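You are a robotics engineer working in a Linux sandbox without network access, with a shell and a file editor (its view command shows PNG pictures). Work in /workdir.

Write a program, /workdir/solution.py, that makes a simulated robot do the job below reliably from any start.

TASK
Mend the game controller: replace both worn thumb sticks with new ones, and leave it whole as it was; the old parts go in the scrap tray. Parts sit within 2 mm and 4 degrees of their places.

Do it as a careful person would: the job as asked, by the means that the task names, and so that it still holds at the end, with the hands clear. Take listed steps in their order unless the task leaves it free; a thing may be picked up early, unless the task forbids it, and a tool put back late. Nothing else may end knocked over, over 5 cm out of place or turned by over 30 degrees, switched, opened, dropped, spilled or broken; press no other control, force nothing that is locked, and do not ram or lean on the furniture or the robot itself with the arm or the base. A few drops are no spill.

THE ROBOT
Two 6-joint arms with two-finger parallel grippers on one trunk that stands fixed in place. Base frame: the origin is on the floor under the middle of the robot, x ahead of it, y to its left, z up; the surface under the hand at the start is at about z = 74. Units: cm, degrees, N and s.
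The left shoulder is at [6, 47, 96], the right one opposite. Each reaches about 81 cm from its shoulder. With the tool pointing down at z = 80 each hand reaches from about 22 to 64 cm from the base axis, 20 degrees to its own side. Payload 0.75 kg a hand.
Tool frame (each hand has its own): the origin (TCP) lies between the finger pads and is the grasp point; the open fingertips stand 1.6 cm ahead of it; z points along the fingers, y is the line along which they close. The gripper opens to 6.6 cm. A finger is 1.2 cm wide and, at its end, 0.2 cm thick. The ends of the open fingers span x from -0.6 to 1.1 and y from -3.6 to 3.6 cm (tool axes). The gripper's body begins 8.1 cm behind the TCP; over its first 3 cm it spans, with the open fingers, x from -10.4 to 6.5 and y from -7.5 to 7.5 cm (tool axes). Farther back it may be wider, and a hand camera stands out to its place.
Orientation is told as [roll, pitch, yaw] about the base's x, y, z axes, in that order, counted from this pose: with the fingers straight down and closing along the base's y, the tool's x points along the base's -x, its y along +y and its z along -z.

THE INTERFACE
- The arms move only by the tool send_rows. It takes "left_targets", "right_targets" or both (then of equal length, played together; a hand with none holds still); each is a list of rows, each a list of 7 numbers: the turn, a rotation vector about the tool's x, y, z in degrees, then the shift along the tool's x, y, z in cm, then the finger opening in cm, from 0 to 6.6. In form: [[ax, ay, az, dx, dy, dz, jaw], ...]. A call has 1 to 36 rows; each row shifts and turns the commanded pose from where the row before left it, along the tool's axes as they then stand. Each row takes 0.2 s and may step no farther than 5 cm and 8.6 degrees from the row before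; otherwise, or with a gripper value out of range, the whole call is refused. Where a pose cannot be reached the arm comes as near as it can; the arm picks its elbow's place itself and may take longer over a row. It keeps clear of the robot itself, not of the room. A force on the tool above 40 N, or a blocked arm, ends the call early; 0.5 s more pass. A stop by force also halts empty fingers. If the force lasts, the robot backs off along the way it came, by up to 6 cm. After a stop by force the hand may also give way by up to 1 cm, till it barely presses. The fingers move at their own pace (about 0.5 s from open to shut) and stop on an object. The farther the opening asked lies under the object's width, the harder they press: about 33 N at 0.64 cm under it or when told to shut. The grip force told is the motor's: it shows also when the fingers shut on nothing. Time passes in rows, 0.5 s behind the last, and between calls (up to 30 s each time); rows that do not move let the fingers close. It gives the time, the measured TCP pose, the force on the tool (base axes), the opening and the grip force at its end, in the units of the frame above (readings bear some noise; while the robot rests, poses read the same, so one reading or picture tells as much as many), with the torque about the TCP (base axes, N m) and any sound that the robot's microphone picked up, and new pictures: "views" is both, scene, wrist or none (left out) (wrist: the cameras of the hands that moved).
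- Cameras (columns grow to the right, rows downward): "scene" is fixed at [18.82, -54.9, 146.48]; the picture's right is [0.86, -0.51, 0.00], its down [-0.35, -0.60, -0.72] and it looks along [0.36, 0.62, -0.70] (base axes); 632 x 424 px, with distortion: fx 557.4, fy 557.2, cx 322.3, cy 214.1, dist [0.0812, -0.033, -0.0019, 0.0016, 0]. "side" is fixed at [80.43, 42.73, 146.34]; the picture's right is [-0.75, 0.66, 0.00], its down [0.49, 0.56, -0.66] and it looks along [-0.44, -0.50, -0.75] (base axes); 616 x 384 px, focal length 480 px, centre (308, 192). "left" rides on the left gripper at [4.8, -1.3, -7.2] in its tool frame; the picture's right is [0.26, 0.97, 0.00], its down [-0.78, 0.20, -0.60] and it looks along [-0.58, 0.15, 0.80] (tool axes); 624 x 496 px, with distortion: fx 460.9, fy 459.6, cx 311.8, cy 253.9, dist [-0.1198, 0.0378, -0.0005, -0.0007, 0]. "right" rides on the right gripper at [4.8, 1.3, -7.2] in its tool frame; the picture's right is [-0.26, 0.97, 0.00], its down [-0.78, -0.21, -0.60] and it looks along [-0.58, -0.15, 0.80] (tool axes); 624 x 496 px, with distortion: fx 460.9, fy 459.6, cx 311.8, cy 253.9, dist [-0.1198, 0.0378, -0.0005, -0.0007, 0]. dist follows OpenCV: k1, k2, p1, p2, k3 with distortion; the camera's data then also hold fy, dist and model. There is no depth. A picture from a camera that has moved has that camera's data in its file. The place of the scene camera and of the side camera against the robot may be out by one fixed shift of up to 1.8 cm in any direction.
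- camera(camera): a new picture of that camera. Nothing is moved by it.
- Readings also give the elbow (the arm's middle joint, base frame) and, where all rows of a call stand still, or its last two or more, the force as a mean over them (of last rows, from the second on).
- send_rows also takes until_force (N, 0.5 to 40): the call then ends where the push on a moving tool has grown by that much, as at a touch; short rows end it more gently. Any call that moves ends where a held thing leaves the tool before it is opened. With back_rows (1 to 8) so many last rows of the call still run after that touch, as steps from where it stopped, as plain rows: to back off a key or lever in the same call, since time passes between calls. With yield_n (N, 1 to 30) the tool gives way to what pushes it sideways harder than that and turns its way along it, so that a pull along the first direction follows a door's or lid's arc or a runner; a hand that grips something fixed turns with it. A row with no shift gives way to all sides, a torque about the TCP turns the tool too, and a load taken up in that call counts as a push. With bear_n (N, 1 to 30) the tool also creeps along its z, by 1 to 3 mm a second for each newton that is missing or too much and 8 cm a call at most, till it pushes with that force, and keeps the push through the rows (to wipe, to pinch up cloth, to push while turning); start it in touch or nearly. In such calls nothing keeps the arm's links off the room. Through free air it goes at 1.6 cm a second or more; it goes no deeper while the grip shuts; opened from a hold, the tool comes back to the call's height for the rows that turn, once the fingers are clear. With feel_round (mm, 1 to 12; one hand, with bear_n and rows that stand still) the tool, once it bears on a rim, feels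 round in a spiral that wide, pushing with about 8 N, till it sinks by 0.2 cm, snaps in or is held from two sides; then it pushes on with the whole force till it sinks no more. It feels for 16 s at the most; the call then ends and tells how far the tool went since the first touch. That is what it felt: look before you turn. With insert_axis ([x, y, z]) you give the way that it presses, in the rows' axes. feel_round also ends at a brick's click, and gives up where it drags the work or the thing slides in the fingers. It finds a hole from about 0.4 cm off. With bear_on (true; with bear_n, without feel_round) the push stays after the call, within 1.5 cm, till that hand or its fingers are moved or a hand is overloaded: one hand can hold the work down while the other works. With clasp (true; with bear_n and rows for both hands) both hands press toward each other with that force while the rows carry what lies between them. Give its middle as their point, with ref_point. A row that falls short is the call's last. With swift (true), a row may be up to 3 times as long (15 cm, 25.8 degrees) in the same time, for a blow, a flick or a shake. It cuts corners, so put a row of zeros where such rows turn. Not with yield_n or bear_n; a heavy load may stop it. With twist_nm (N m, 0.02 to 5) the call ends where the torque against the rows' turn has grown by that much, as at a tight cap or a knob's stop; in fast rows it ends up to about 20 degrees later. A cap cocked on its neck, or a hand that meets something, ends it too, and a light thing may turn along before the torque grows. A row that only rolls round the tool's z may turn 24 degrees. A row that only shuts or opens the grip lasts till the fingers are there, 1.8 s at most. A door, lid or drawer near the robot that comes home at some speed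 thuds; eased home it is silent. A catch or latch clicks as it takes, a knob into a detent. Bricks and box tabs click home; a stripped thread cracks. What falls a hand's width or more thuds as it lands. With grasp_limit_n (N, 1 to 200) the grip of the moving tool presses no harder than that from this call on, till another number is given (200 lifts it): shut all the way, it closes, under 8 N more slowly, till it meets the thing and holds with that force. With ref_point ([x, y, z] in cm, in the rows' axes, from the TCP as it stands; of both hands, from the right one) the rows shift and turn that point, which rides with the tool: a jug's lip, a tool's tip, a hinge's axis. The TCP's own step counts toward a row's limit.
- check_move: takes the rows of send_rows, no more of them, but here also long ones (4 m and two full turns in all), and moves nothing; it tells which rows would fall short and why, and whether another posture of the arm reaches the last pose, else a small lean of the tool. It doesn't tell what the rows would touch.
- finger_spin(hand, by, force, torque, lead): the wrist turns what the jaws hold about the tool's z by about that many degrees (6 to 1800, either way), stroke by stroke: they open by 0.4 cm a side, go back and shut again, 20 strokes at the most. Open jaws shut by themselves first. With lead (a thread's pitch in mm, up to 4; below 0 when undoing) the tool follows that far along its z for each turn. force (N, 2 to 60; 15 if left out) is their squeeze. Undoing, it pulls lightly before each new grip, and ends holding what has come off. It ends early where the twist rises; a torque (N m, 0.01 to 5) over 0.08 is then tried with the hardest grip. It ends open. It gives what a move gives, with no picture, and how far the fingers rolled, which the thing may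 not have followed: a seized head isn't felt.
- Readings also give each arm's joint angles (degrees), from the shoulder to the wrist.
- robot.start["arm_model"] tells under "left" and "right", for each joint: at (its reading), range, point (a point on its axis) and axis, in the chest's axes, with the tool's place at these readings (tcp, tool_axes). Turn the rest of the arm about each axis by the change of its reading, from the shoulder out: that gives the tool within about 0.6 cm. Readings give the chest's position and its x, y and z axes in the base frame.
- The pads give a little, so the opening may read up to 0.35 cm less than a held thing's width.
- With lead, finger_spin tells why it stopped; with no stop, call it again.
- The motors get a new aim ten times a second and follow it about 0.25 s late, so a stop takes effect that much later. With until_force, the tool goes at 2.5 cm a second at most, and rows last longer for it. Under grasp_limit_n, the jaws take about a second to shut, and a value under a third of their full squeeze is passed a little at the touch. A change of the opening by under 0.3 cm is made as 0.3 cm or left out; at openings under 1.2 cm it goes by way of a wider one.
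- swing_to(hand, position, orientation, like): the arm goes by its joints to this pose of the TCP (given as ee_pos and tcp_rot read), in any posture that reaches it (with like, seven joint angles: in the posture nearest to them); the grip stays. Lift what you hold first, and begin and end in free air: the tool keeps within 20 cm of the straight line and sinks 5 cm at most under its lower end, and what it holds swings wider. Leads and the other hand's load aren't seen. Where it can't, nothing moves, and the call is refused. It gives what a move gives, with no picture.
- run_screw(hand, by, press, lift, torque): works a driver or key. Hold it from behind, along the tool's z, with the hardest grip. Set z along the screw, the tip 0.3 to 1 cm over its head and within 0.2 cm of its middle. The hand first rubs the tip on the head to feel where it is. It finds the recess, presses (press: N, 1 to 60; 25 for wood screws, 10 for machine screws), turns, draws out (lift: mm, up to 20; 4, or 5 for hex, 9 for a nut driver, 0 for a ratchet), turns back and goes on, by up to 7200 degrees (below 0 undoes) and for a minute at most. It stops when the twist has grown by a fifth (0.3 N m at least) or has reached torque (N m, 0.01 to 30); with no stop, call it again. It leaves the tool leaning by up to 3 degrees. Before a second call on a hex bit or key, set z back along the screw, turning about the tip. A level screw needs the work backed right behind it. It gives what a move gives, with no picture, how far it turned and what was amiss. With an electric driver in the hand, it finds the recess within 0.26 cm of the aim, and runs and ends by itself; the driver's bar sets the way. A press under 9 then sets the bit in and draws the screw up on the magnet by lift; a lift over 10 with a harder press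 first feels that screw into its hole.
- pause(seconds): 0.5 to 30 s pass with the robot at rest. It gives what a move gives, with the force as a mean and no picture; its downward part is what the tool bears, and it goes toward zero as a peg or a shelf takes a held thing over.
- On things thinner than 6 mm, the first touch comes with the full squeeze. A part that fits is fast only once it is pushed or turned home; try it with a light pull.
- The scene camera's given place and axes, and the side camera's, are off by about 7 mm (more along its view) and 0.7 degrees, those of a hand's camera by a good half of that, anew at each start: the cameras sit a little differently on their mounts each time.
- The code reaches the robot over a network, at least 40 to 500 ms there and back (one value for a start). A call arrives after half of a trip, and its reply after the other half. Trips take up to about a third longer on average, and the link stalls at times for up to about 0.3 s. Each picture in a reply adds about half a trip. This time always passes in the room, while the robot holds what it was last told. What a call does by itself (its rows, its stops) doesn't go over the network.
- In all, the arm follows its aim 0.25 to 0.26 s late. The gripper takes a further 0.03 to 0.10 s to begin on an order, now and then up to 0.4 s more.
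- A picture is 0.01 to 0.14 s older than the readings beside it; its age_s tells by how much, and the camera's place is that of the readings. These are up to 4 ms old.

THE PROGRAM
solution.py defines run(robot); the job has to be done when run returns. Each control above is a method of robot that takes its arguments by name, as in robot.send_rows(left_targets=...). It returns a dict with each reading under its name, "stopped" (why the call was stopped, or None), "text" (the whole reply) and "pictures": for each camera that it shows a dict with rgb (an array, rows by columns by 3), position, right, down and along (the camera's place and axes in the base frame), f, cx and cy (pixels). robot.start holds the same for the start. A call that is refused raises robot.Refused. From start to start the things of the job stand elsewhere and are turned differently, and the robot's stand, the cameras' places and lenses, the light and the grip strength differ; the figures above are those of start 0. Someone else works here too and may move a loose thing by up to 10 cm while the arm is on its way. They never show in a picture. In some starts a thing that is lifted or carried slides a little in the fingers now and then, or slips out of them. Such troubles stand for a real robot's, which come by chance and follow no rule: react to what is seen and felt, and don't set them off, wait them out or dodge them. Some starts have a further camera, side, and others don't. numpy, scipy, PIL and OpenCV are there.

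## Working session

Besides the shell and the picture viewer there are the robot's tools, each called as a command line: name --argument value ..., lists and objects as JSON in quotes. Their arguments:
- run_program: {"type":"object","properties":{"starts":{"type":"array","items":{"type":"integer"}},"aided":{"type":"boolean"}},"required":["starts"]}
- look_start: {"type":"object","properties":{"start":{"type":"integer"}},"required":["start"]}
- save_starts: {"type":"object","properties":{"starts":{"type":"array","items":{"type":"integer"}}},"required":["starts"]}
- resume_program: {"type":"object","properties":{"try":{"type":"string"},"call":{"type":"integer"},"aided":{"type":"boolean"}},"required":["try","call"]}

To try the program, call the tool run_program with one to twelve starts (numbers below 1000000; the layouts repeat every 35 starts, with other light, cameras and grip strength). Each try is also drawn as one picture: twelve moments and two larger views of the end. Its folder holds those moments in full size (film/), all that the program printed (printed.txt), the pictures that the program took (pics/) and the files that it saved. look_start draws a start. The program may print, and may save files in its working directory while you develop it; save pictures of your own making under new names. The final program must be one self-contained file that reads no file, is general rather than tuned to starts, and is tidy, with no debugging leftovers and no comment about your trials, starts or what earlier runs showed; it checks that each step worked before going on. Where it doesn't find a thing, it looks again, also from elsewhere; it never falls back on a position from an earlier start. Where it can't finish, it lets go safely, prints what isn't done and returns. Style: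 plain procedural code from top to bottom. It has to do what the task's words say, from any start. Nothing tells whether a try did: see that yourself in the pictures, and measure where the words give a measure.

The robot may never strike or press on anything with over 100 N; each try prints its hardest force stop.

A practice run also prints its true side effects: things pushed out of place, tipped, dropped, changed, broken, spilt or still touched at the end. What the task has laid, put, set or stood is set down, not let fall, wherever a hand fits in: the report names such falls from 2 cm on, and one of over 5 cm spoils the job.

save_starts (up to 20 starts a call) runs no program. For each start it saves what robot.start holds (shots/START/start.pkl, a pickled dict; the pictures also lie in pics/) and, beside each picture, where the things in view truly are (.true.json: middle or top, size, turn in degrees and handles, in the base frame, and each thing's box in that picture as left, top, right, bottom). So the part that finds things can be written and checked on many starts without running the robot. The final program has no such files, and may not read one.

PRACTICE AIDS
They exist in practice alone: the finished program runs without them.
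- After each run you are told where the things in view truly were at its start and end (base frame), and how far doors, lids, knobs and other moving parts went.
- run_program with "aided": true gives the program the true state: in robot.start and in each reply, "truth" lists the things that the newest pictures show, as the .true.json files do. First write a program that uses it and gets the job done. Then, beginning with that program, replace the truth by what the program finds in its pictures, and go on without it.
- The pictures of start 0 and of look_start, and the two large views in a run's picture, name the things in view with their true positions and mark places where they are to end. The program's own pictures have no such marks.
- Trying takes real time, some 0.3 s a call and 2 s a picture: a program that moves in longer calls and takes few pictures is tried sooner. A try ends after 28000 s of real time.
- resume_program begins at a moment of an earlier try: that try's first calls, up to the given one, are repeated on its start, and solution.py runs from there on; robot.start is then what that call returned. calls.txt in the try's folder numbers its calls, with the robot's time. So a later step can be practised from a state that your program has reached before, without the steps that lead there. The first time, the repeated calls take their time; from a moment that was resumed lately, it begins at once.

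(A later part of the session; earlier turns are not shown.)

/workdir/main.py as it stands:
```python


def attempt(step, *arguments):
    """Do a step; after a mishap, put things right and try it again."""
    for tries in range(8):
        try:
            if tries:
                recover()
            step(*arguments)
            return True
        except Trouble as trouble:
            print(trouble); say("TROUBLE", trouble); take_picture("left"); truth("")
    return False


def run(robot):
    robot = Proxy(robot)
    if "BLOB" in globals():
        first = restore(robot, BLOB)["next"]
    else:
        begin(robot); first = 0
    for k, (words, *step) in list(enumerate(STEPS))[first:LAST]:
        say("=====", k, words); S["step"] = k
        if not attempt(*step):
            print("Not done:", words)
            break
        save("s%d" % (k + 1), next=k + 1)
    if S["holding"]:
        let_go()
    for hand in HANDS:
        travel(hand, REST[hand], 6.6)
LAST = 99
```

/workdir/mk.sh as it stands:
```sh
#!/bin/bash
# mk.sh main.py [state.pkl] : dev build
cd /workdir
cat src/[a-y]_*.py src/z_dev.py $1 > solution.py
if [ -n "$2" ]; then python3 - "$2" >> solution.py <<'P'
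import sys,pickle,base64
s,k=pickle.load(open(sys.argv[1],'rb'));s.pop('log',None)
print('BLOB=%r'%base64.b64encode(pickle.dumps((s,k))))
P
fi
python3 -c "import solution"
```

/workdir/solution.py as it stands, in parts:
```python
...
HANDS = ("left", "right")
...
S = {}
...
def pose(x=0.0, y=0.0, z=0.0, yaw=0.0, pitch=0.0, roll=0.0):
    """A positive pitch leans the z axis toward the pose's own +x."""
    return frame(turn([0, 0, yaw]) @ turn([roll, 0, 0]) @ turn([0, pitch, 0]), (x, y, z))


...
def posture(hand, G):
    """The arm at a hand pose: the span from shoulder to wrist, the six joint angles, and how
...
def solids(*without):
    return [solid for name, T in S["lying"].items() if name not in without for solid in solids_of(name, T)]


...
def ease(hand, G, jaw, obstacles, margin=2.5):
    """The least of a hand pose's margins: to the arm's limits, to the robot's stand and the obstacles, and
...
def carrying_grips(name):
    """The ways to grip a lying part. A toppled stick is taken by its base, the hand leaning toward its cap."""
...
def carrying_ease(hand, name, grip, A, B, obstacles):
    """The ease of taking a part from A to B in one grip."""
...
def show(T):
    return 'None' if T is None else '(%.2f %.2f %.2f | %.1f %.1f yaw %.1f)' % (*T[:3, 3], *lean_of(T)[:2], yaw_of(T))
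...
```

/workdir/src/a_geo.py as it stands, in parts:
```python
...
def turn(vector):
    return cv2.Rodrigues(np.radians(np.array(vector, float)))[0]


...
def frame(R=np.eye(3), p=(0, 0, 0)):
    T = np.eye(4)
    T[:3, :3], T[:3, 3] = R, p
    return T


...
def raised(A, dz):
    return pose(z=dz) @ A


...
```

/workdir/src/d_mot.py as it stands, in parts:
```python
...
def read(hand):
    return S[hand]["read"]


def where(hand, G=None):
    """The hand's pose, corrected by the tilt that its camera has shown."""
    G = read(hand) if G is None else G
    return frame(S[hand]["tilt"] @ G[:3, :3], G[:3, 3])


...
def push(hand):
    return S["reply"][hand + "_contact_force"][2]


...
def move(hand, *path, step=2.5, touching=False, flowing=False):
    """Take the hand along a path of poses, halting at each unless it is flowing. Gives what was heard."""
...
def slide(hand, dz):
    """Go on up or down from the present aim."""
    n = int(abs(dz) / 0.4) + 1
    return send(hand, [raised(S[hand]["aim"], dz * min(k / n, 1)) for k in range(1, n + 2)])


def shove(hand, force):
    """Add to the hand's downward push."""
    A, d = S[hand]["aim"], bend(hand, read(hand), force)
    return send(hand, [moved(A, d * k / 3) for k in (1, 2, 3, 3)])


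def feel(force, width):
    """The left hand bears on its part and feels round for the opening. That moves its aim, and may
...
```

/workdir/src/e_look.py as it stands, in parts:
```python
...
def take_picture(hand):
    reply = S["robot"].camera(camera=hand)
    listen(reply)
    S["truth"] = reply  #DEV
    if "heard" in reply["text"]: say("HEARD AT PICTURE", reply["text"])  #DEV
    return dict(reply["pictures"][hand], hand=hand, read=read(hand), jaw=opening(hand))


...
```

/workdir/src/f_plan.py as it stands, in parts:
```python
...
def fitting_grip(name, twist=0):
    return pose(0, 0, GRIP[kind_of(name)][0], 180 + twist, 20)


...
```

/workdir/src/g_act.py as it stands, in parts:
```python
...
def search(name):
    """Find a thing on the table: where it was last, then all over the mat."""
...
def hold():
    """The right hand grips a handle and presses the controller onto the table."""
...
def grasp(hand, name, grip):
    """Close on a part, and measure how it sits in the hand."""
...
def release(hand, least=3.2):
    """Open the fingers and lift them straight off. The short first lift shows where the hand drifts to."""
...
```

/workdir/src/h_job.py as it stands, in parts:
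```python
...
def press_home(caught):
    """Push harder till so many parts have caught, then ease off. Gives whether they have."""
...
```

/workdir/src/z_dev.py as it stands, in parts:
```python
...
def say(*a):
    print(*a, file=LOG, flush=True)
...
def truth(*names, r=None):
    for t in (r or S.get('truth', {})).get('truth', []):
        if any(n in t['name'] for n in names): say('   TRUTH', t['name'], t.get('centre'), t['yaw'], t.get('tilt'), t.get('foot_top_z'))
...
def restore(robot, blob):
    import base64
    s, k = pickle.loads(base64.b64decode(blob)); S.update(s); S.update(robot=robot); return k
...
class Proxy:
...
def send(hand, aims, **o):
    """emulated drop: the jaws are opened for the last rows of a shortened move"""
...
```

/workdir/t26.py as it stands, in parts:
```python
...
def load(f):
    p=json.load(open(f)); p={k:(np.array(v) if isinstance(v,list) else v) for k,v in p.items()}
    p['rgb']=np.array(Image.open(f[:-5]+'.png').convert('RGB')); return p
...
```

```bash
cd /workdir
grep "see#" runs/037_start125/log.txt | head -40 | cut -c1-110; grep -v "^  t=\|^      miss\|see#\|^SAVED\|^FINGERS\|UP \|TRY\|OFF\|PUSH\|TRUTH" runs/037_start128/log.txt | cut -c1-170 | grep -B2 -A7 "EMUL" 
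```

```text
  see#1 r tray 205/205 (44.41 -12.13 73.97 | -0.1 -1.6 yaw 91.0) hand in it (-1.94 3.60 28.12 | 6.7 -32.4 yaw 
  see#2 r tray 235/241 (43.92 -12.39 73.80 | -1.2 -0.4 yaw -178.9) hand in it (-5.91 5.74 27.41 | -36.1 -3.0 y
  see#3 l controller 169/302 170/302 170/302 (28.22 12.75 74.57 | -0.1 1.2 yaw 121.2) hand in it (1.78 -19.01 
  see#4 l controller 269/297 (28.16 12.72 74.48 | -0.1 1.4 yaw -58.8) hand in it (-1.81 18.95 27.69 | -19.8 -2
  see#5 l controller 57/331 55/327 58/330 (56.03 28.69 72.84 | 4.0 10.0 yaw 87.4) hand in it (-15.32 16.48 27.
  see#6 l controller 44/331 53/326 55/328 (55.91 28.93 72.95 | 8.5 22.0 yaw -88.3) hand in it (12.14 -22.77 24
  see#7 l controller 155/288 155/288 154/288 (28.32 13.00 74.43 | -1.0 1.8 yaw 121.1) hand in it (-12.09 -3.68
  see#8 l controller 281/299 (28.38 12.99 74.52 | -0.9 0.6 yaw -58.7) hand in it (12.33 4.11 27.20 | -19.2 -31
  see#9 l controller 89/326 88/327 93/328 (60.06 14.83 75.64 | 5.2 9.6 yaw 105.5) hand in it (6.20 15.40 23.95
  see#10 l controller 89/326 89/327 93/328 (59.56 14.59 76.62 | 3.3 13.1 yaw -74.7) hand in it (-5.69 -16.31 2
  see#11 l controller 107/350 123/350 121/350 (58.55 28.78 76.77 | -3.1 -6.1 yaw 102.7) hand in it (-5.18 2.96
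  see#12 l controller 112/350 118/350 111/350 (59.17 28.63 75.35 | 25.6 -12.7 yaw -79.2) hand in it (-7.60 2.3
  see#13 l controller 90/350 121/350 143/350 (59.04 29.37 77.80 | -23.7 -32.9 yaw 108.0) hand in it (-16.06 -3
  see#14 l controller 121/350 117/350 126/350 (59.00 29.33 77.49 | -23.0 -29.6 yaw -73.2) hand in it (15.56 2.
  see#15 l new 184/185 (39.54 19.30 74.31 | 0.6 -0.0 yaw 21.4) hand in it (6.15 3.09 27.39 | -27.5 15.7 yaw 58
  see#16 l new 143/185 (39.72 19.29 74.80 | -0.1 -0.5 yaw 111.2) hand in it (2.82 -6.07 26.93 | 15.8 26.8 yaw 
  see#17 l new 86/158 (23.06 16.17 77.89 | 0.1 -0.1 yaw 21.3) hand in it (22.57 -0.20 23.83 | -27.0 15.5 yaw 5
  see#18 l new 103/159 (23.76 16.30 78.77 | -0.1 -0.1 yaw 109.5) hand in it (0.55 -21.83 22.98 | 14.6 27.3 yaw
  see#19 l new 177/185 (44.07 5.05 74.09 | 0.6 0.2 yaw 64.1) hand in it (6.49 3.54 27.48 | -9.4 29.7 yaw 15.7)
  see#20 l new 139/185 (44.23 5.25 75.11 | 0.3 -0.4 yaw 154.1) hand in it (3.31 -6.22 26.50 | 29.7 8.8 yaw -74
  see#21 l new 142/185 (39.55 19.43 75.18 | 0.6 -0.2 yaw 111.9) hand in it (-8.11 -1.41 26.52 | 16.0 26.9 yaw 
  see#22 l new 175/185 (39.39 19.51 74.07 | 0.0 -0.0 yaw -158.6) hand in it (-1.45 8.44 27.58 | 26.5 -15.5 yaw
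  see#23 l new 58/164 (28.94 6.23 78.17 | -0.1 -0.2 yaw 44.2) hand in it (14.82 -6.20 23.43 | -18.2 24.5 yaw 3
  see#24 l new 70/171 (28.85 6.31 78.01 | 0.1 -0.0 yaw 138.7) hand in it (-7.34 -14.29 23.63 | 25.9 16.5 yaw -
  see#25 l new 154/165 (43.95 5.16 74.13 | 0.3 0.5 yaw 64.0) hand in it (-2.47 5.05 27.57 | -16.3 33.5 yaw 13.
  see#26 l new 116/176 (44.01 5.14 74.34 | -0.1 -0.3 yaw 154.5) hand in it (4.72 2.43 27.43 | 33.6 15.3 yaw -7
  see#27 l new 138/171 (39.21 19.95 73.41 | 0.2 0.5 yaw 111.7) hand in it (-13.47 6.30 28.38 | 13.7 34.5 yaw -
  see#28 l new 178/180 (39.33 19.71 74.04 | 0.2 0.2 yaw -158.7) hand in it (6.11 13.28 27.76 | 34.6 -13.7 yaw 
  see#29 l new 73/140 (27.66 6.04 74.56 | -0.1 -0.1 yaw 40.6) hand in it (7.62 -7.97 27.16 | -27.6 24.4 yaw 37
  see#30 l new 67/136 (27.97 6.14 75.59 | 0.0 -0.3 yaw 134.4) hand in it (-8.30 -6.90 26.10 | 26.4 26.0 yaw -5
  see#31 l new 24/175 (65.72 -5.31 73.84 | 0.0 0.0 yaw -119.4) hand in it (-8.37 -25.30 28.21 | 25.1 -32.4 yaw
  see#32 l new 26/178 (65.53 -4.82 74.20 | -0.0 0.0 yaw -53.7) hand in it (-25.99 -2.94 27.86 | -19.1 -36.2 ya
  see#33 l new 181/185 (43.99 4.81 73.96 | 0.2 0.2 yaw 63.5) hand in it (10.32 1.00 28.09 | -23.7 33.7 yaw 12.
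  see#34 l new 143/179 (44.16 5.01 74.55 | 0.2 -0.3 yaw 153.6) hand in it (0.85 -10.17 27.46 | 33.9 23.3 yaw -
  see#35 l new 133/134 (39.35 19.29 74.07 | -0.1 -0.1 yaw 21.6) hand in it (6.10 -7.73 27.97 | -39.8 9.4 yaw 5
  see#36 l new 138/158 (39.16 19.50 72.47 | 0.0 -0.2 yaw 111.4) hand in it (-7.93 -6.31 29.56 | 9.4 39.9 yaw -
  see#37 l new 66/129 (29.55 6.76 79.57 | -0.1 -0.2 yaw 44.5) hand in it (18.39 -7.42 22.45 | -32.9 24.2 yaw 3
  see#38 l new 66/138 (29.06 6.55 78.50 | 0.0 -0.1 yaw 135.7) hand in it (-7.96 -18.73 23.54 | 24.9 32.5 yaw -
  see#39 l new 170/179 (39.57 19.10 74.31 | 0.2 0.1 yaw 21.0) hand in it (15.45 -0.08 27.70 | -34.1 9.9 yaw 55
  see#40 l new 132/160 (39.74 19.11 74.55 | 0.0 -0.5 yaw 112.2) hand in it (-0.56 -15.51 27.33 | 11.1 33.5 yaw
   GRASPED new 1 1.69 (-0.13 0.09 0.92 | 5.6 19.5 yaw -14.7)
   CARRY new 1 [2.1 2.1 2.1 2.1 2.1 2.3 3.3 3.6 3.6 3.6 3.6 3.6 3.  3.  3.  3.  3.  3.  3. ]
EMULATED DROP new 1 row 11 of 19
TROUBLE the new 1 slipped out of the fingers
   FALLEN new 0.92 (45.72 6.73 74.57 | 2.1 4.0 yaw -76.4)
SHIFT new 1 left (0.00 0.00 0.95 | -10.0 -17.3 yaw 150.0) (45.72 6.73 74.57 | 2.1 4.0 yaw -76.4) -> (32.00 11.50 74.20 | -0.0 0.0 yaw -76.4) -0.6785874561547127
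   GRASPED new 1 1.69 (0.10 -0.04 0.93 | -10.1 -17.5 yaw 150.0)
   CARRY new 1 [3.6 3.6 3.6 3.6 3.6 3.6 3.3 3.3 3.3 3.3 3.3]
   FALLEN new 0.97 (31.54 11.69 74.12 | 1.9 -0.8 yaw 104.3)
WORK (41.03 -0.78 74.20 | 0.0 0.0 yaw -103.0) -> (41.03 -0.78 74.20 | 0.0 0.0 yaw -103.0) 0.8238104720918085
--
   GRASPED new 2 1.69 (-0.11 0.06 0.89 | 0.1 20.2 yaw 0.4)
   CARRY new 2 [1.7 2.7 3.  3.  3.  3.  3.  3. ]
EMULATED DROP new 2 row 6 of 8
TROUBLE the new 2 slipped out of the fingers
   FALLEN new 0.89 (42.14 4.26 75.21 | -5.4 2.8 yaw 80.9)
SHIFT new 2 left (0.00 0.00 0.95 | -20.0 0.0 yaw 90.0) (42.14 4.26 75.21 | -5.4 2.8 yaw 80.9) -> (44.00 10.00 74.13 | -0.0 0.0 yaw 80.9) -1.1838774220875061
   GRASPED new 2 1.66 (-0.01 -0.03 0.89 | -20.2 0.0 yaw 90.0)
   CARRY new 2 [3.3 3.3 3.3 3.3 3.3 3. ]
   FALLEN new 0.95 (44.64 10.99 74.01 | 2.3 0.1 yaw 83.5)
WORK (41.15 -0.73 74.13 | -0.0 -0.0 yaw -103.1) -> (41.15 -0.73 74.13 | -0.0 -0.0 yaw -103.1) 0.7821690003286343
--
   GRASPED retainer 3.6 (0.12 0.09 0.39 | -0.0 -20.2 yaw 179.8)
   CARRY retainer [2.3 3.3 3.6 3.6 3.6 3.8 4.8 4.8 4.8 4.8 4.8 4.8]
EMULATED DROP retainer row 1 of 12
TROUBLE the retainer slipped out of the fingers
   FALLEN retainer 0.99 (53.30 10.41 73.76 | 0.5 -2.5 yaw -105.4)
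WORK (41.51 -0.59 74.14 | 0.0 -0.0 yaw -103.9) -> (41.51 -0.59 74.14 | 0.0 -0.0 yaw -103.9) 0.8820839606454094
FIT retainer (0.00 0.00 0.35 | -0.0 -20.0 yaw 180.0) 1.3065987969248116
   GRASPED retainer 3.6 (0.05 0.16 0.48 | 0.5 -20.5 yaw -180.0)
   CARRY retainer [2.6 3.6 3.6 3.6 3.6 3.8 4.8 4.8 4.8 4.8 4.8 4.8]
   DOWN (0.06 0.07 0.02 | 0.1 -0.1 yaw 0.1)
```

```bash
cd /workdir && ls runs/037_start129/*.pkl | wc -l; cat > t28.py <<'E'
import pickle,time,sys
from solution import *
import solution as so
s,k=pickle.load(open('runs/037_start129/s3.pkl','rb'));S.update(s);S['holding']=False;S['fitted'].discard('worn 1')
for n,T in S['lying'].items(): print(n,show(T))
name='worn 1';T=S['lying'][name]=pose(48.3,10,75.6,80,104)
obst=solids(name)
for g in carrying_grips(name): print(show(T@g),[round(ease(h,T@g,4.4,obst),2) for h in HANDS],posture('left',T@g)[1])
g0=carrying_grips(name)[:2]
for xy in ((50,5),(30,15),(35,30),(55,15)):
  for g in g0:
    print(xy,[round(ease('left',pose(*xy,75,y,34)@g,3.2,obst),1) for y in range(0,360,30)])
    print('    ',[round(carrying_ease('left',name,g,T,pose(*xy,75,y,34),obst),1) for y in range(0,360,30)])
E
python3 t28.py
```

```text
58
tray (38.89 -10.98 74.00 | -0.0 0.0 yaw 69.5)
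controller (41.06 9.08 74.27 | 0.1 0.9 yaw -104.1)
new 1 (47.07 0.77 74.55 | 0.1 -0.2 yaw 77.3)
new 2 (50.99 27.59 74.00 | -0.0 0.0 yaw 152.8)
plate (50.11 20.47 74.00 | -0.0 0.0 yaw 174.6)
retainer (36.41 23.55 73.92 | 0.5 -0.1 yaw 170.9)
(48.31 10.04 75.25 | -34.5 6.1 yaw 80.0) [np.float64(-1.5), np.float64(-25.19)] [-28.83 -28.77  65.71 -44.97  50.19 -80.  ]
(48.31 10.04 75.25 | -34.5 6.1 yaw -100.0) [np.float64(-1.5), np.float64(-24.64)] [-29.46 -28.96  65.12 -44.59  50.39  98.83]
(48.33 10.18 75.19 | -9.8 1.7 yaw 80.0) [np.float64(0.01), np.float64(-17.48)] [ -37.3   -26.85   53.53  -10.36   59.12 -112.3 ]
(48.33 10.18 75.19 | -9.8 1.7 yaw -100.0) [np.float64(0.01), np.float64(-16.84)] [-37.96 -26.29  52.12 -10.22  59.84  66.85]
(48.36 10.33 75.20 | 14.8 -2.6 yaw 80.0) [np.float64(-0.33), np.float64(-9.2)] [ -45.26  -13.64   27.35   12.24   85.2  -127.24]
(48.36 10.33 75.20 | 14.8 -2.6 yaw -100.0) [np.float64(-0.73), np.float64(-8.57)] [-45.81 -11.76  23.9   12.14  86.84  52.57]
(50, 5) [np.float64(-1.1), np.float64(-1.6), np.float64(-7.2), np.float64(-11.0), np.float64(-13.7), np.float64(-13.9), np.float64(-11.4), np.float64(-7.2), np.float64(-2.0), np.float64(1.1), np.float64(-0.3), np.float64(-0.6)]
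     [np.float64(-1.5), np.float64(-1.6), np.float64(-10.2), np.float64(-14.0), np.float64(-16.7), np.float64(-16.9), np.float64(-14.4), np.float64(-10.2), np.float64(-5.0), -14, -9, -4]
(50, 5) [np.float64(-1.1), np.float64(-1.6), np.float64(-7.3), np.float64(-11.5), np.float64(-14.3), np.float64(-14.5), np.float64(-11.9), np.float64(-7.4), np.float64(-2.2), np.float64(1.1), np.float64(-0.4), np.float64(-0.7)]
     [np.float64(-1.5), np.float64(-1.6), np.float64(-10.3), np.float64(-14.5), np.float64(-17.3), np.float64(-17.5), np.float64(-14.9), np.float64(-10.4), np.float64(-5.2), -17, -22, -4]
(30, 15) [np.float64(-2.9), np.float64(-4.1), np.float64(-1.9), np.float64(-0.4), np.float64(-2.6), np.float64(-1.4), np.float64(0.2), np.float64(-0.1), np.float64(-2.2), np.float64(0.6), np.float64(-7.5), np.float64(-2.5)]
     [np.float64(-5.9), np.float64(-7.1), np.float64(-1.9), np.float64(-1.5), np.float64(-5.6), -34, -29, -24, np.float64(-5.2), -14, np.float64(-10.5), np.float64(-5.5)]
(30, 15) [np.float64(-23.6), np.float64(-21.3), np.float64(-3.1), np.float64(0.8), np.float64(-0.8), np.float64(-0.9), np.float64(0.2), np.float64(-0.1), np.float64(-2.2), np.float64(0.6), np.float64(-7.7), np.float64(-2.8)]
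     [np.float64(-26.6), np.float64(-24.3), np.float64(-6.1), np.float64(-1.5), np.float64(-1.5), np.float64(-1.5), -2, -7, np.float64(-5.2), -17, np.float64(-10.7), np.float64(-5.8)]
(35, 30) [np.float64(-2.4), np.float64(0.7), np.float64(1.0), np.float64(0.4), np.float64(-1.2), np.float64(-3.1), np.float64(-1.3), np.float64(0.2), np.float64(1.2), np.float64(1.2), np.float64(-2.3), np.float64(-9.9)]
     [np.float64(-5.4), np.float64(-1.5), np.float64(-1.5), np.float64(-1.5), np.float64(-1.5), np.float64(-6.1), -29, -24, -19, -14, np.float64(-5.3), np.float64(-12.9)]
(35, 30) [np.float64(-2.5), np.float64(-4.3), np.float64(1.0), np.float64(1.1), np.float64(0.7), np.float64(0.7), np.float64(1.3), np.float64(1.7), np.float64(2.3), np.float64(2.0), np.float64(-2.4), np.float64(-9.9)]
     [np.float64(-5.5), np.float64(-7.3), np.float64(-1.5), np.float64(-1.5), np.float64(-1.5), np.float64(-1.5), -2, -7, -12, -17, np.float64(-5.4), np.float64(-12.9)]
(55, 15) [np.float64(-2.1), np.float64(-1.2), np.float64(-4.1), np.float64(-7.3), np.float64(-10.8), np.float64(-11.8), np.float64(-10.3), np.float64(-7.2), np.float64(-1.9), np.float64(0.2), np.float64(-1.8), np.float64(-2.1)]
     [np.float64(-5.1), np.float64(-1.5), np.float64(-7.1), np.float64(-10.3), np.float64(-13.8), np.float64(-14.8), np.float64(-13.3), np.float64(-10.2), -19, -14, -9, np.float64(-5.1)]
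(55, 15) [np.float64(-2.1), np.float64(-1.2), np.float64(-4.8), np.float64(-7.7), np.float64(-11.3), np.float64(-12.5), np.float64(-10.8), np.float64(-7.4), np.float64(-2.3), np.float64(0.2), np.float64(-1.8), np.float64(-2.1)]
     [np.float64(-5.1), np.float64(-1.5), np.float64(-7.8), np.float64(-10.7), np.float64(-14.3), np.float64(-15.5), np.float64(-13.8), np.float64(-10.4), np.float64(-5.3), -17, -22, np.float64(-5.1)]
```

```bash
cd /workdir && grep -v "^  t=\|^      miss\|see#\|^SAVED\|^FINGERS\|UP \|TRY\|OFF\|PUSH\|TRUTH\|CARRY\|CAP" runs/037_start129/log.txt | cut -c1-175 | awk '/does not come to lie/{n++} n>=6' | grep -v "SHIFT worn 1 left (0.35\|GRASPED worn 1 2\." | head -90
```

```text
TROUBLE the worn 1 does not come to lie upright
   FALLEN worn 0.87 (48.76 9.88 75.80 | -102.6 18.7 yaw 80.1)
SHIFT worn 1 left (0.33 0.00 0.13 | -0.0 -69.3 yaw 180.0) (48.76 9.88 75.80 | -102.6 18.7 yaw 80.1) -> (50.00 10.00 75.10 | -0.0 34.3 yaw 0.0) 0.029830565172558998
   FALLEN worn 1.00 (50.83 10.00 74.15 | -0.3 1.9 yaw 1.0)
===== 4 take the worn 2 off
WORK (40.89 9.10 74.40 | 0.0 0.0 yaw -103.9) -> (40.89 9.10 74.40 | 0.0 0.0 yaw -103.9) 0.670512557147902
PARK worn 2 (30.50 14.50 74.39 | -0.0 0.0 yaw -104.8) 0.05936753297895481
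   GRASPED worn 2 1.67 (-0.08 -0.01 0.88 | -0.0 -20.0 yaw -180.0)
   POP 9 [-0.51  0.13  1.24] 
TROUBLE the worn 2 is not where it was
TROUBLE the right hand was stopped on its way
   FALLEN worn 0.82 (36.52 14.85 75.59 | -0.6 1.9 yaw 85.1)
SHIFT worn 2 left (0.00 0.00 1.10 | -17.5 -30.3 yaw 150.0) (36.52 14.85 75.59 | -0.6 1.9 yaw 85.1) -> (30.50 14.50 74.38 | -0.0 0.0 yaw 115.1) -0.5729281601147118
   GRASPED worn 2 1.67 (-0.17 -0.14 1.14 | -17.8 -30.1 yaw 150.4)
   FALLEN worn 0.97 (30.91 14.89 74.44 | 0.4 0.2 yaw -64.0)
===== 5 put the new 1 on
WORK (41.40 9.24 74.38 | 0.0 -0.0 yaw -104.8) -> (41.40 9.24 74.38 | 0.0 -0.0 yaw -104.8) 0.9571810750675303
TROUBLE the controller is not where it was
   FALLEN board 0.93 (36.28 12.17 74.70 | 1.5 3.0 yaw -95.8)
WORK (36.28 12.17 74.00 | -0.0 0.0 yaw -95.8) -> (42.50 8.50 74.00 | -0.0 0.0 yaw -102.0) 0.8299150266437771
SHIFT controller left (0.00 0.00 0.60 | -0.0 20.0 yaw 0.0) (36.28 12.17 74.00 | -0.0 0.0 yaw -95.8) -> (42.50 8.50 74.00 | -0.0 0.0 yaw -102.0) 0.516787434951367
   GRASPED controller 5.37 (-0.02 0.22 0.68 | 0.3 19.9 yaw 0.1)
EMULATED DROP controller row 2 of 6
TROUBLE the controller slipped out of the fingers
   FALLEN board 0.92 (35.64 12.72 74.62 | 2.1 3.0 yaw -95.5)
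WORK (35.64 12.72 74.00 | -0.0 0.0 yaw -95.5) -> (42.50 8.50 74.00 | -0.0 0.0 yaw -102.0) 0.6532579960148732
SHIFT controller right (0.00 0.00 0.60 | -0.0 35.0 yaw 0.0) (35.64 12.72 74.00 | -0.0 0.0 yaw -95.5) -> (42.50 8.50 74.00 | -0.0 0.0 yaw -102.0) 0.037912988600982356
   GRASPED controller 5.37 (-0.16 -0.05 0.70 | 0.3 35.3 yaw 0.2)
FIT new 1 (0.00 0.00 0.95 | 0.0 20.0 yaw -0.0) 0.6636949408240298
TROUBLE the new 1 is not where it was
SHIFT new 1 left (0.00 0.00 1.10 | 30.3 -17.5 yaw -120.0) (50.36 10.88 74.00 | -0.0 0.0 yaw -178.9) -> (57.50 26.50 74.00 | -0.0 0.0 yaw -103.4) -0.33527635047924376
   GRASPED new 1 1.7 (-0.00 0.05 1.01 | 31.0 -17.3 yaw -120.3)
EMULATED DROP new 1 row 12 of 15
TROUBLE the new 1 slipped out of the fingers
   FALLEN new 0.99 (57.79 24.60 76.05 | -105.9 17.5 yaw 79.4)
SHIFT new 1 left (0.33 0.00 0.14 | -0.0 -72.3 yaw 0.0) (57.79 24.60 76.05 | -105.9 17.5 yaw 79.4) -> (59.00 26.50 75.08 | -18.6 32.3 yaw 30.0) 0.7039555823604695
   GRASPED new 1 2.32 (0.32 -0.13 0.13 | -0.2 -72.1 yaw -0.4)
   FALLEN new 0.95 (59.98 26.53 74.34 | 1.1 1.3 yaw 35.3)
SHIFT new 1 left (0.00 0.00 0.95 | -17.3 10.0 yaw 60.0) (59.98 26.53 74.00 | -0.0 0.0 yaw 35.3) -> (60.50 26.50 74.00 | -0.0 0.0 yaw 76.6) 1.3460029427908395
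   GRASPED new 1 1.67 (-0.06 -0.07 0.95 | -17.4 10.2 yaw 59.9)
WORK (43.12 8.80 74.38 | -0.0 0.0 yaw -103.4) -> (43.12 8.80 74.38 | -0.0 0.0 yaw -103.4) 1.178374966139211
FIT new 1 (0.00 0.00 0.95 | -5.2 19.3 yaw 15.0) 1.1163853928418799
   GRASPED new 1 1.7 (-0.02 -0.17 1.03 | -5.6 19.5 yaw 14.9)
   DOWN (-0.01 -0.04 0.14 | -0.6 0.4 yaw 0.1)
   FELT (0.02 -0.01 0.03 | -1.2 1.1 yaw 0.8) 0
   HOME (-0.10 0.39 5.41 | -4.9 14.1 yaw 13.3)
AGAIN new 1
===== 6 put the new 2 on
FIT new 2 (0.00 0.00 0.95 | -0.0 -20.0 yaw 180.0) 0.6429040013928362
   GRASPED new 2 1.67 (-0.18 0.01 1.00 | 0.1 -19.3 yaw 179.7)
   DOWN (-0.02 0.01 0.07 | 0.4 -0.2 yaw 0.0)
   FELT (0.02 0.07 0.02 | 0.7 -0.4 yaw 0.3) 1
   HOME (-0.64 0.15 5.34 | 6.1 -19.6 yaw -168.7)
===== 7 put the retainer on
FIT retainer (0.00 0.00 0.35 | -0.0 -20.0 yaw 180.0) 1.306598796924802
   GRASPED retainer 3.59 (-0.15 0.04 0.36 | -0.2 -19.6 yaw 179.8)
   DOWN (0.01 0.12 0.09 | 0.0 0.5 yaw 0.0)
   FELT (-0.03 0.07 -0.03 | -0.8 -0.6 yaw 0.1) 3
   HOME (-0.28 0.16 4.65 | 0.8 -18.6 yaw -179.5)
===== 8 put the plate on
FIT plate (0.00 0.00 0.50 | -0.0 -20.0 yaw 180.0) -0.6379266491848128
   GRASPED plate 5.32 (0.02 0.03 0.52 | -0.1 -19.7 yaw 179.9)
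EMULATED DROP plate row 8 of 17
TROUBLE the plate slipped out of the fingers
   FALLEN plate 1.00 (47.97 14.88 76.14 | -10.1 11.0 yaw -153.4)
SHIFT plate left (0.00 0.00 0.50 | -0.0 20.0 yaw 0.0) (47.97 14.88 76.14 | -10.1 11.0 yaw -153.4) -> (48.50 22.00 74.35 | -0.0 0.0 yaw 176.6) 0.5416011715701874
   GRASPED plate 5.32 (-0.08 0.01 0.42 | -0.1 19.9 yaw -0.0)
   FALLEN plate 1.00 (49.24 22.15 74.25 | -0.8 0.6 yaw 176.9)
WORK (43.27 9.13 74.35 | -0.0 -0.0 yaw -102.8) -> (43.27 9.13 74.35 | -0.0 -0.0 yaw -102.8) 1.242840853819846
FIT plate (0.00 0.00 0.50 | -0.0 -20.0 yaw 180.0) 1.0873678526185502
   GRASPED plate 5.32 (-0.07 0.05 0.61 | 0.0 -19.5 yaw 179.8)
   DOWN (-0.01 -0.04 0.05 | 0.3 0.2 yaw 0.1)
   FELT (0.03 0.04 0.00 | 0.3 0.1 yaw 0.7) 3
   HOME (-0.05 -0.00 4.79 | 0.6 -20.0 yaw -179.7)
===== 9 put the worn 1 in the tray
SCRAP worn 1 left (0.00 0.00 0.95 | -0.0 -20.0 yaw 180.0) (37.60 -8.15 74.40 | -0.0 0.0 yaw -20.5) 0.17694095523136166
TROUBLE the worn 1 is not where it was
TROUBLE the worn 1 was not found
TROUBLE the worn 1 was not found
TROUBLE there is no way to move the worn 1
TROUBLE there is no way to move the worn 1
TROUBLE there is no way to move the worn 1
TROUBLE there is no way to move the worn 1
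TROUBLE there is no way to move the worn 1
```

```bash
cd /workdir && awk '/^===== 4/{f=1} /^===== 5/{f=0} f' runs/037_start129/log.txt | grep -v "^      miss" | grep -v "TRUTH \(phone\|flat\|large\|scrap\|cloth\|controller leaf\)" | cut -c1-215 | head -64
```

```text
===== 4 take the worn 2 off
WORK (40.89 9.10 74.40 | 0.0 0.0 yaw -103.9) -> (40.89 9.10 74.40 | 0.0 0.0 yaw -103.9) 0.670512557147902
  t=2611.3 l (33.95 34.93 99.59 | -20.2 2.4 yaw 79.6) F [5.0, -1.2, 0.8] jaw 6.59 lag [-0.11  0.17 -0.3 ]
  t=2617.7 r (32.74 5.20 83.48 | 9.4 -40.4 yaw -2.7) F [-0.9, -5.6, 1.9] jaw 5.51 lag [-0.37  0.16 -0.15]
  see#418 r board 229/255 (41.02 9.77 74.43 | 0.0 -0.1 yaw -105.3) hand in it (6.59 -6.77 9.06 | 36.4 19.7 yaw 102.6)
  t=2619.8 r (32.30 4.99 78.54 | 8.2 -40.5 yaw -4.1) F [-1.5, -6.2, 2.6] jaw 5.51 lag [-0.5   0.41 -0.23]
  see#419 r board 140/166 (40.80 9.89 74.50 | 0.0 0.3 yaw -105.4) hand in it (6.99 -6.91 3.99 | 37.1 18.7 yaw 101.3)
  t=2621.4 r (33.48 5.69 76.78 | 8.1 -40.1 yaw -4.2) F [-2.5, -8.8, 2.4] jaw 5.51 lag [-0.11  0.06 -0.31]
  see#420 r board 120/156 122/157 122/157 (41.08 9.80 74.38 | 0.2 -0.1 yaw -104.5) hand in it (5.87 -6.33 2.43 | 36.7 17.7 yaw 100.4)
  t=2623.4 r (34.67 5.60 75.36 | 8.7 -40.3 yaw -3.2) F [-2.8, -7.6, 3.7] jaw 5.51 lag [ 0.04  0.08 -0.23]
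  t=2624.5 r (34.78 5.80 75.40 | 9.4 -40.4 yaw -2.9) F [0.4, 5.7, -2.1] jaw 5.51 lag [0.06 0.05 0.58]
  t=2626.1 r (34.76 5.77 75.35 | 9.4 -40.4 yaw -2.8) F [-0.5, 0.4, 0.3] jaw 3.0 lag [0.08 0.09 0.63]
  t=2627.6 r (34.76 5.76 75.31 | 9.4 -40.2 yaw -2.7) F [-0.9, 2.5, 16.5] jaw 3.0 lag [-0.76 -1.46 -2.88]
  t=2631.3 l (41.19 9.97 80.52 | -18.8 4.6 yaw 75.5) F [-6.5, 5.0, 1.6] jaw 6.59 lag [-0.13 -0.42 -0.08]
  see#421 l board 179/201 (41.21 9.19 74.39 | -0.4 0.2 yaw -104.8) hand in it (-0.70 -0.23 6.13 | 0.5 -19.0 yaw -179.7)
PARK worn 2 (30.50 14.50 74.39 | -0.0 0.0 yaw -104.8) 0.05936753297895481
  t=2635.4 l (41.63 11.72 81.34 | -18.8 5.2 yaw 75.6) F [6.2, -5.4, -3.5] jaw 4.37 lag [-0.13 -0.16  0.77]
  see#422 l board 155/168 (41.41 9.21 74.43 | -0.1 0.1 yaw -104.8) hand in it (-2.47 -0.43 6.92 | -0.2 -19.4 yaw -179.6)
  t=2638.3 l (41.65 11.42 79.17 | -19.4 4.9 yaw 75.2) F [-0.3, -0.8, 2.5] jaw 4.37 lag [-0.17  0.19 -0.62]
  see#423 l board 152/167 (41.41 9.25 74.38 | 0.1 -0.1 yaw -104.8) hand in it (-2.17 -0.32 4.79 | 0.1 -20.2 yaw 180.0)
  t=2641.2 l (41.74 11.52 76.97 | -19.6 4.9 yaw 75.2) F [1.2, -0.4, 2.3] jaw 4.37 lag [-0.25  0.18 -0.75]
  t=2643.6 l (41.72 11.57 76.73 | -19.3 5.0 yaw 75.3) F [0.3, -1.0, 1.9] jaw 4.37 lag [-0.25  0.14 -0.61]
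  t=2645.1 l (41.71 11.62 76.69 | -19.3 5.1 yaw 75.3) F [-1.6, -0.3, 2.6] jaw 1.67 lag [-0.25  0.09 -0.57]
   GRASPED worn 2 1.67 (-0.08 -0.01 0.88 | -0.0 -20.0 yaw -180.0)
  see#424 l board 109/110 (41.44 9.32 74.36 | 0.2 0.1 yaw -104.3) hand in it (-2.30 -0.31 2.31 | -0.1 -20.1 yaw 179.6)
  t=2647.0 l (41.70 11.65 76.68 | -19.1 5.1 yaw 75.4) F [5.5, -5.5, -7.4] jaw 1.67 lag [ 0.03 -0.07  0.79]
  t=2648.0 l (41.67 11.71 76.70 | -19.0 5.2 yaw 75.6) F [3.8, -4.7, -8.1] jaw 1.67 lag [ 0.06 -0.12  1.02]
  t=2649.1 l (41.63 11.76 76.74 | -18.8 5.2 yaw 75.7) F [5.9, -7.4, -12.0] jaw 1.67 lag [ 0.1  -0.18  1.23]
  t=2650.3 l (41.57 11.84 76.78 | -18.5 5.3 yaw 75.9) F [6.0, -6.2, -13.6] jaw 1.67 lag [ 0.17 -0.25  1.44]
  t=2651.4 l (41.55 11.85 76.82 | -18.5 5.3 yaw 75.8) F [9.5, -9.9, -13.0] jaw 1.67 lag [ 0.19 -0.26  1.65]
  t=2652.5 l (41.46 11.89 76.94 | -18.5 5.6 yaw 75.8) F [6.5, -8.4, -13.7] jaw 1.67 lag [ 0.27 -0.3   1.78]
  t=2653.6 l (41.40 11.91 77.08 | -18.3 5.7 yaw 75.7) F [7.2, -7.3, -15.2] jaw 1.67 lag [ 0.34 -0.33  1.89]
  t=2654.6 l (41.33 11.77 77.57 | -18.5 5.6 yaw 75.4) F [6.0, -8.0, -13.4] jaw 1.7 lag [ 0.41 -0.18  1.65]
  t=2655.8 l (41.29 11.75 77.75 | -18.4 5.7 yaw 75.4) F [8.2, -8.9, -13.9] jaw 1.7 lag [ 0.45 -0.16  1.72]
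  t=2656.8 l (41.21 11.75 77.92 | -18.4 5.8 yaw 75.4) F [6.0, -8.9, -14.6] jaw 1.7 lag [ 0.53 -0.16  1.8 ]
   POP 9 [-0.51  0.13  1.24] 
  see#425 l worn 50/99 (41.19 11.72 76.76 | 2.2 -1.6 yaw -103.0) hand in it (-0.09 0.03 1.16 | -2.5 -21.7 yaw 178.6)
  see#426 l worn on board 80/107 (41.11 11.93 76.87 | 8.2 1.1 yaw -102.5) hand in it (0.01 0.08 1.07 | 1.0 -27.0 yaw 177.3)
   CARRY worn 2 [3.  3.  3.  3.  3.3 3.3 3.3 3.3 2.4]
  t=2658.3 l (41.14 11.74 78.04 | -18.1 5.7 yaw 75.4) F [6.7, -7.6, -10.7] jaw 1.73 lag [ 0.36 -0.19  1.44]
  t=2660.8 l (34.83 15.60 79.32 | -27.6 -0.2 yaw 76.6) F [20.0, 1.6, 5.4] jaw 1.65 lag [-4.66 -1.12 -1.68]
  see#427 l worn 15/100 (34.81 15.90 77.87 | 3.9 -4.2 yaw -100.6) hand in it (0.17 0.16 1.47 | 2.3 -31.7 yaw 178.3)
  see#428 l worn on board 28/90 (34.79 15.54 78.21 | -4.6 -5.6 yaw -83.2) hand in it (0.05 0.14 1.11 | -7.6 -22.3 yaw 161.2)
  see#429 l worn 32/121 (34.42 15.04 78.26 | -4.6 4.7 yaw -102.7) hand in it (-0.53 0.21 1.14 | 9.6 -21.5 yaw 178.2)
  see#430 l worn on board 42/100 (35.01 15.40 78.06 | 3.4 -9.6 yaw -102.6) hand in it (-0.27 -0.04 1.26 | -1.5 -32.3 yaw -178.4)
  see#431 l worn 25/115 (34.62 15.00 79.44 | -3.7 -1.9 yaw -100.4) hand in it (-0.64 0.09 -0.09 | 2.8 -23.8 yaw 177.5)
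  see#432 l worn on board 62/93 (34.97 15.67 78.17 | 10.1 -8.5 yaw -85.2) hand in it (-0.13 0.04 1.16 | -10.6 -37.1 yaw 164.1)
  t=2664.2 l (34.49 16.28 77.96 | -35.5 13.3 yaw 65.0) F [4.6, -0.5, -1.0] jaw 1.4 lag [-3.61 -1.77 -1.41] stops so far: 1 stopped in row 11 (left hand): the arm was blocked; the commanded pose is now the measured o
  t=2665.4 l (34.46 16.16 77.91 | -35.6 13.0 yaw 65.1) F [1.3, 0.2, 2.3] jaw 0.0 lag [ 0.03  0.12 -0.45] stops so far: 1 stopped in row 3 (left hand): the held thing left the tool; the commanded pose is now the meas
  t=2666.7 l (34.29 16.29 77.88 | -35.2 13.5 yaw 65.1) F [0.8, -1.2, -3.5] jaw 0.0 lag [ 0.17 -0.13  0.48] stops so far: 1
  t=2668.2 l (34.24 16.31 77.91 | -35.1 13.7 yaw 65.0) F [1.3, -0.6, -3.3] jaw 3.21 lag [ 0.23 -0.15  0.45] heard: pop stops so far: 1
  t=2669.5 l (34.24 16.13 79.07 | -35.8 13.4 yaw 65.0) F [3.5, -2.7, -4.3] jaw 3.21 lag [0.24 0.08 0.46] stops so far: 1
  t=2671.8 l (34.20 16.39 82.37 | -35.2 13.3 yaw 65.5) F [0.1, -0.4, -4.1] jaw 3.21 lag [ 0.45 -0.17  0.76] stops so far: 1
  see#433 l worn 33/172 (33.91 15.98 75.98 | -0.0 -0.0 yaw -89.4) hand in it (-0.41 0.29 6.38 | -13.7 -35.0 yaw 154.9)
  see#434 l worn on board 11/153 (34.74 15.99 76.47 | 0.0 0.0 yaw -89.0) hand in it (-0.42 -0.53 5.90 | -13.9 -34.9 yaw 154.6)
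  see#435 l worn 38/108 (35.39 15.26 78.64 | -0.0 0.2 yaw -93.5) hand in it (-1.06 -1.27 3.72 | -11.0 -35.9 yaw 159.0)
  see#436 l worn on board 35/71 (36.29 15.05 77.25 | 0.0 0.1 yaw -100.6) hand in it (-0.94 -2.32 5.11 | -6.5 -37.0 yaw 166.0)
  see#437 l worn 25/117 (35.40 16.62 77.72 | -0.0 0.2 yaw -94.1) hand in it (0.32 -1.20 4.64 | -10.5 -36.0 yaw 159.6)
  see#438 l worn on board 34/71 (36.30 15.05 77.30 | -0.0 0.1 yaw -100.9) hand in it (-0.92 -2.33 5.06 | -6.3 -37.0 yaw 166.4)
  see#439 l worn 39/106 (35.26 15.16 77.29 | -0.0 0.2 yaw -93.5) hand in it (-1.17 -1.15 5.07 | -11.0 -35.9 yaw 159.0)
  see#440 l worn on board 37/91 (36.30 15.02 77.16 | 0.1 0.1 yaw -102.7) hand in it (-0.89 -2.37 5.20 | -5.2 -37.3 yaw 168.1)
TROUBLE the worn 2 is not where it was
   TRUTH game controller [33.7, 12.8, 76.0] -99.0 6 [74.1, 78.0]
   TRUTH new thumb stick [51.0, 10.4, 75.3] 177.0 0 [74.0, 76.5]
```

```bash
cd /workdir && python3 - <<'E'
import glob,re
for d in sorted(glob.glob('runs/0[23]*')):
    try: t=open(d+'/log.txt').read()
    except: continue
    out=[]
    for s in t.split('=====')[1:]:
        m=re.search(r'GRASPED (plate|retainer|worn \d)(.*?)POP (\d+) \[(.*?)\] ?(.*?)\n(.*?\n.*?\n.*?\n.*?\n)',s,re.S)
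        if not m or int(s.split()[0])>4: continue
        seg=m[2].split('GRASPED')[-1]
        F=[float(x.split(',')[2]) for x in re.findall(r' l \(.*F \[(.*?)\]',seg)]
        z=[float(x) for x in re.findall(r' l \(\S+ \S+ (\S+) ',seg)]
        late='late' if 'pop' in m[6] and 'pop' not in m[5] else ''
        out.append('%s:%s F%.0f z%.2f/%.2f %s%s'%(m[1][0]+m[1][-1],m[3],-min(F),(z[-2]-z[0]) if len(z)>1 else 0,float(m[4].split()[-1]),'' if 'pop' in m[5] else 'NOPOP',late))
    if out: print(d[5:],' | '.join(out))
E
```

```text
027_start1 pe:1 F4 z0.00/0.14  | rr:1 F4 z0.00/0.20  | w1:0 F5 z0.00/-0.02 
029_start0 pe:3 F8 z0.00/0.24  | rr:5 F5 z1.08/1.27 NOPOP | w1:6 F4 z1.05/1.37 NOPOP
029_start21 pe:4 F10 z0.05/0.99  | rr:2 F7 z0.02/0.49  | w1:4 F9 z0.00/0.61 
031_start107 pe:4 F9 z0.03/0.49  | rr:9 F8 z1.13/1.85  | w1:8 F5 z0.98/1.46 NOPOP
031_start109 pe:4 F10 z0.06/0.71  | rr:1 F6 z0.00/0.43  | w1:1 F6 z0.00/0.04 
031_start110 pe:2 F10 z0.01/0.46  | rr:0 F3 z0.00/0.14  | w1:1 F6 z0.00/0.09 
031_start112 pe:2 F9 z0.01/0.38  | rr:1 F7 z0.00/0.19  | w1:3 F11 z0.02/0.93 
032_start114 pe:3 F11 z0.01/0.57  | rr:3 F10 z0.02/0.67  | w1:2 F9 z0.01/0.55 
032_start115 pe:3 F8 z0.01/0.55  | rr:1 F7 z0.00/0.02  | w1:5 F12 z0.03/0.86 
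032_start116 pe:4 F8 z0.03/0.38  | rr:7 F6 z1.15/1.55 NOPOP | w1:6 F4 z1.05/1.53 NOPOP
032_start117 pe:2 F9 z-0.01/0.39  | rr:0 F4 z0.00/0.03  | w1:0 F5 z0.00/0.02 
032_start118 pe:1 F5 z0.00/0.42  | rr:1 F8 z0.00/0.37  | w1:1 F7 z0.00/0.34 
032_start154 pe:1 F7 z0.00/-0.01  | rr:1 F7 z0.00/0.23  | w1:1 F8 z0.00/0.51 
033_start108 pe:2 F7 z0.02/0.37  | rr:1 F6 z0.00/0.03  | w1:2 F7 z0.01/0.58  | w2:3 F9 z0.01/0.64 
033_start111 pe:2 F9 z0.01/0.45  | rr:3 F10 z0.05/0.42  | w1:1 F8 z0.00/0.30  | w2:1 F7 z0.00/0.54 
033_start153 pe:1 F8 z0.00/0.32  | rr:0 F4 z0.00/0.26  | w1:5 F11 z0.05/0.73  | w2:0 F3 z0.00/0.10 
033_start189 pe:2 F9 z0.02/0.48  | rr:0 F5 z0.00/0.28  | w1:1 F9 z0.00/0.80  | w2:4 F9 z0.03/0.70 
035_start113 pe:2 F8 z0.01/0.17  | rr:2 F7 z0.00/0.28  | w1:2 F7 z-0.01/0.02  | w2:7 F9 z0.56/1.43 
035_start120 pe:0 F1 z0.00/0.12  | rr:2 F10 z0.03/0.42  | w1:3 F7 z0.01/0.34  | w2:1 F8 z0.00/0.66 
035_start121 pe:2 F9 z0.01/0.36  | rr:1 F8 z0.00/0.34  | w1:1 F8 z0.00/0.52  | w2:0 F4 z0.00/0.43 
035_start122 pe:0 F3 z0.00/0.18  | rr:1 F4 z0.00/0.05  | w1:0 F2 z0.00/0.16  | w2:3 F10 z0.11/0.89 
035_start123 pe:1 F8 z0.00/0.28  | rr:3 F9 z0.01/0.35  | w1:0 F3 z0.00/0.34  | w2:2 F10 z0.02/0.67 
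035_start124 pe:2 F9 z0.00/0.53  | rr:2 F9 z0.01/0.62  | w1:2 F7 z0.01/0.31  | w2:0 F4 z0.00/0.35 
037_start127 pe:3 F10 z0.03/0.66  | rr:5 F4 z0.86/1.23 NOPOP
037_start128 pe:0 F2 z0.00/0.08  | rr:0 F4 z0.00/0.05  | w1:1 F8 z0.00/0.66  | w2:3 F10 z0.06/0.87 
037_start129 pe:2 F8 z0.05/0.43  | rr:3 F10 z0.07/0.75  | w1:1 F7 z0.00/0.32  | w2:9 F15 z1.07/1.24 NOPOP
```

```bash
cd /workdir && grep "SAVED s4" runs/037_start129/log.txt; grep -n " 260[0-9]\.\| 261[01]\." runs/037_start129/calls.txt | head; python3 - <<'E'
import pickle,glob
for d in sorted(glob.glob('runs/03[357]*')):
    try: s,k=pickle.load(open(d+'/s3.pkl','rb'))
    except: continue
    print(d,[ (l['r']['right_gripper_force'],l['r']['left_gripper_force']) for l in s['log'] if 2.8<l['r']['right_gripper_width']<3.2 and l['r']['left_gripper_force']>5][-1:])
E
cat > m4.py <<'E'

def pull(n, limit=0.45):
    start = where("left"); c = S["caught"]
    move("left", raised(start, 0.2), step=0.1, touching=True)
    for k in range(n):
        if S["caught"] < c or where("left")[2, 3] - start[2, 3] > limit: break
        slide("left", 0.25)
    say("   PULLED k", k, "rise %.2f" % (where("left")[2, 3] - start[2, 3]), "F", push("left"), "popped", S["caught"] < c)
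    return S["caught"] < c
def rock(axis, angles):
    c = S["caught"]; aim = S["left"]["aim"]; p = where("left")[:3, 3]; W = S["lying"]["controller"]
    for a in angles:
        if S["caught"] < c: break
        R = turn(W[:3, :3] @ (np.array(axis) * a))
        send("left", [frame(R, p - R @ p) @ aim] * 2 + [aim] * 2)
        say("   ROCK", axis, a, "popped", S["caught"] < c, S["reply"]["left_ft_torque"])
def trial(label, f):
    say("TRIAL", label); c = S["caught"]
    hold(); grasp("left", "worn 2", fitting_grip("worn 2")); G = where("left")
    f()
    say("RESULT", label, S["caught"] < c); take_picture("left"); truth("game", "worn")
    move("left", G, touching=True, step=0.3)
    if S["caught"] < c:
        slide("left", -0.4)
        if S["caught"] < c: feel(10, 3)
        say("   BACK", press_home(c))
    release("left", 4.4)
def run(robot):
    restore(Proxy(robot), BLOB); S["quiet"] = 1; S["caught"] = 1
    trial("straight", lambda: pull(9))
    trial("rock x", lambda: pull(3, 0.1) or rock((1, 0, 0), (2, -2, 4, -4, 6, -6)))
    trial("rock y", lambda: pull(3, 0.1) or rock((0, 1, 0), (2, -2, 4, -4, 6, -6)))
    trial("twist", lambda: pull(3, 0.1) or rock((0, 0, 1), (2, -2, 4, -4, 6, -6)))
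    shove("right", 30 - push("right"))
    trial("push 30", lambda: pull(9))
    trial("push 4", lambda: (shove("right", 4 - push("right")), pull(9)))
E
./mk.sh m4.py runs/037_start129/s4.pkl
```

```text
SAVED s4 t 2578.4
940:940 2611.3 s send_rows
runs/033_start108 [(32.8, 32.9)]
runs/033_start111 [(28.4, 28.8)]
runs/033_start153 [(32.9, 33.0)]
runs/033_start189 [(33.2, 32.5)]
runs/035_start113 [(32.4, 32.6)]
runs/035_start120 [(33.5, 32.9)]
runs/035_start121 [(32.9, 33.2)]
runs/035_start122 [(33.2, 32.7)]
runs/035_start123 [(32.9, 33.1)]
runs/035_start124 [(24.9, 25.0)]
runs/037_start128 [(30.2, 30.2)]
runs/037_start129 [(33.0, 33.3)]
```

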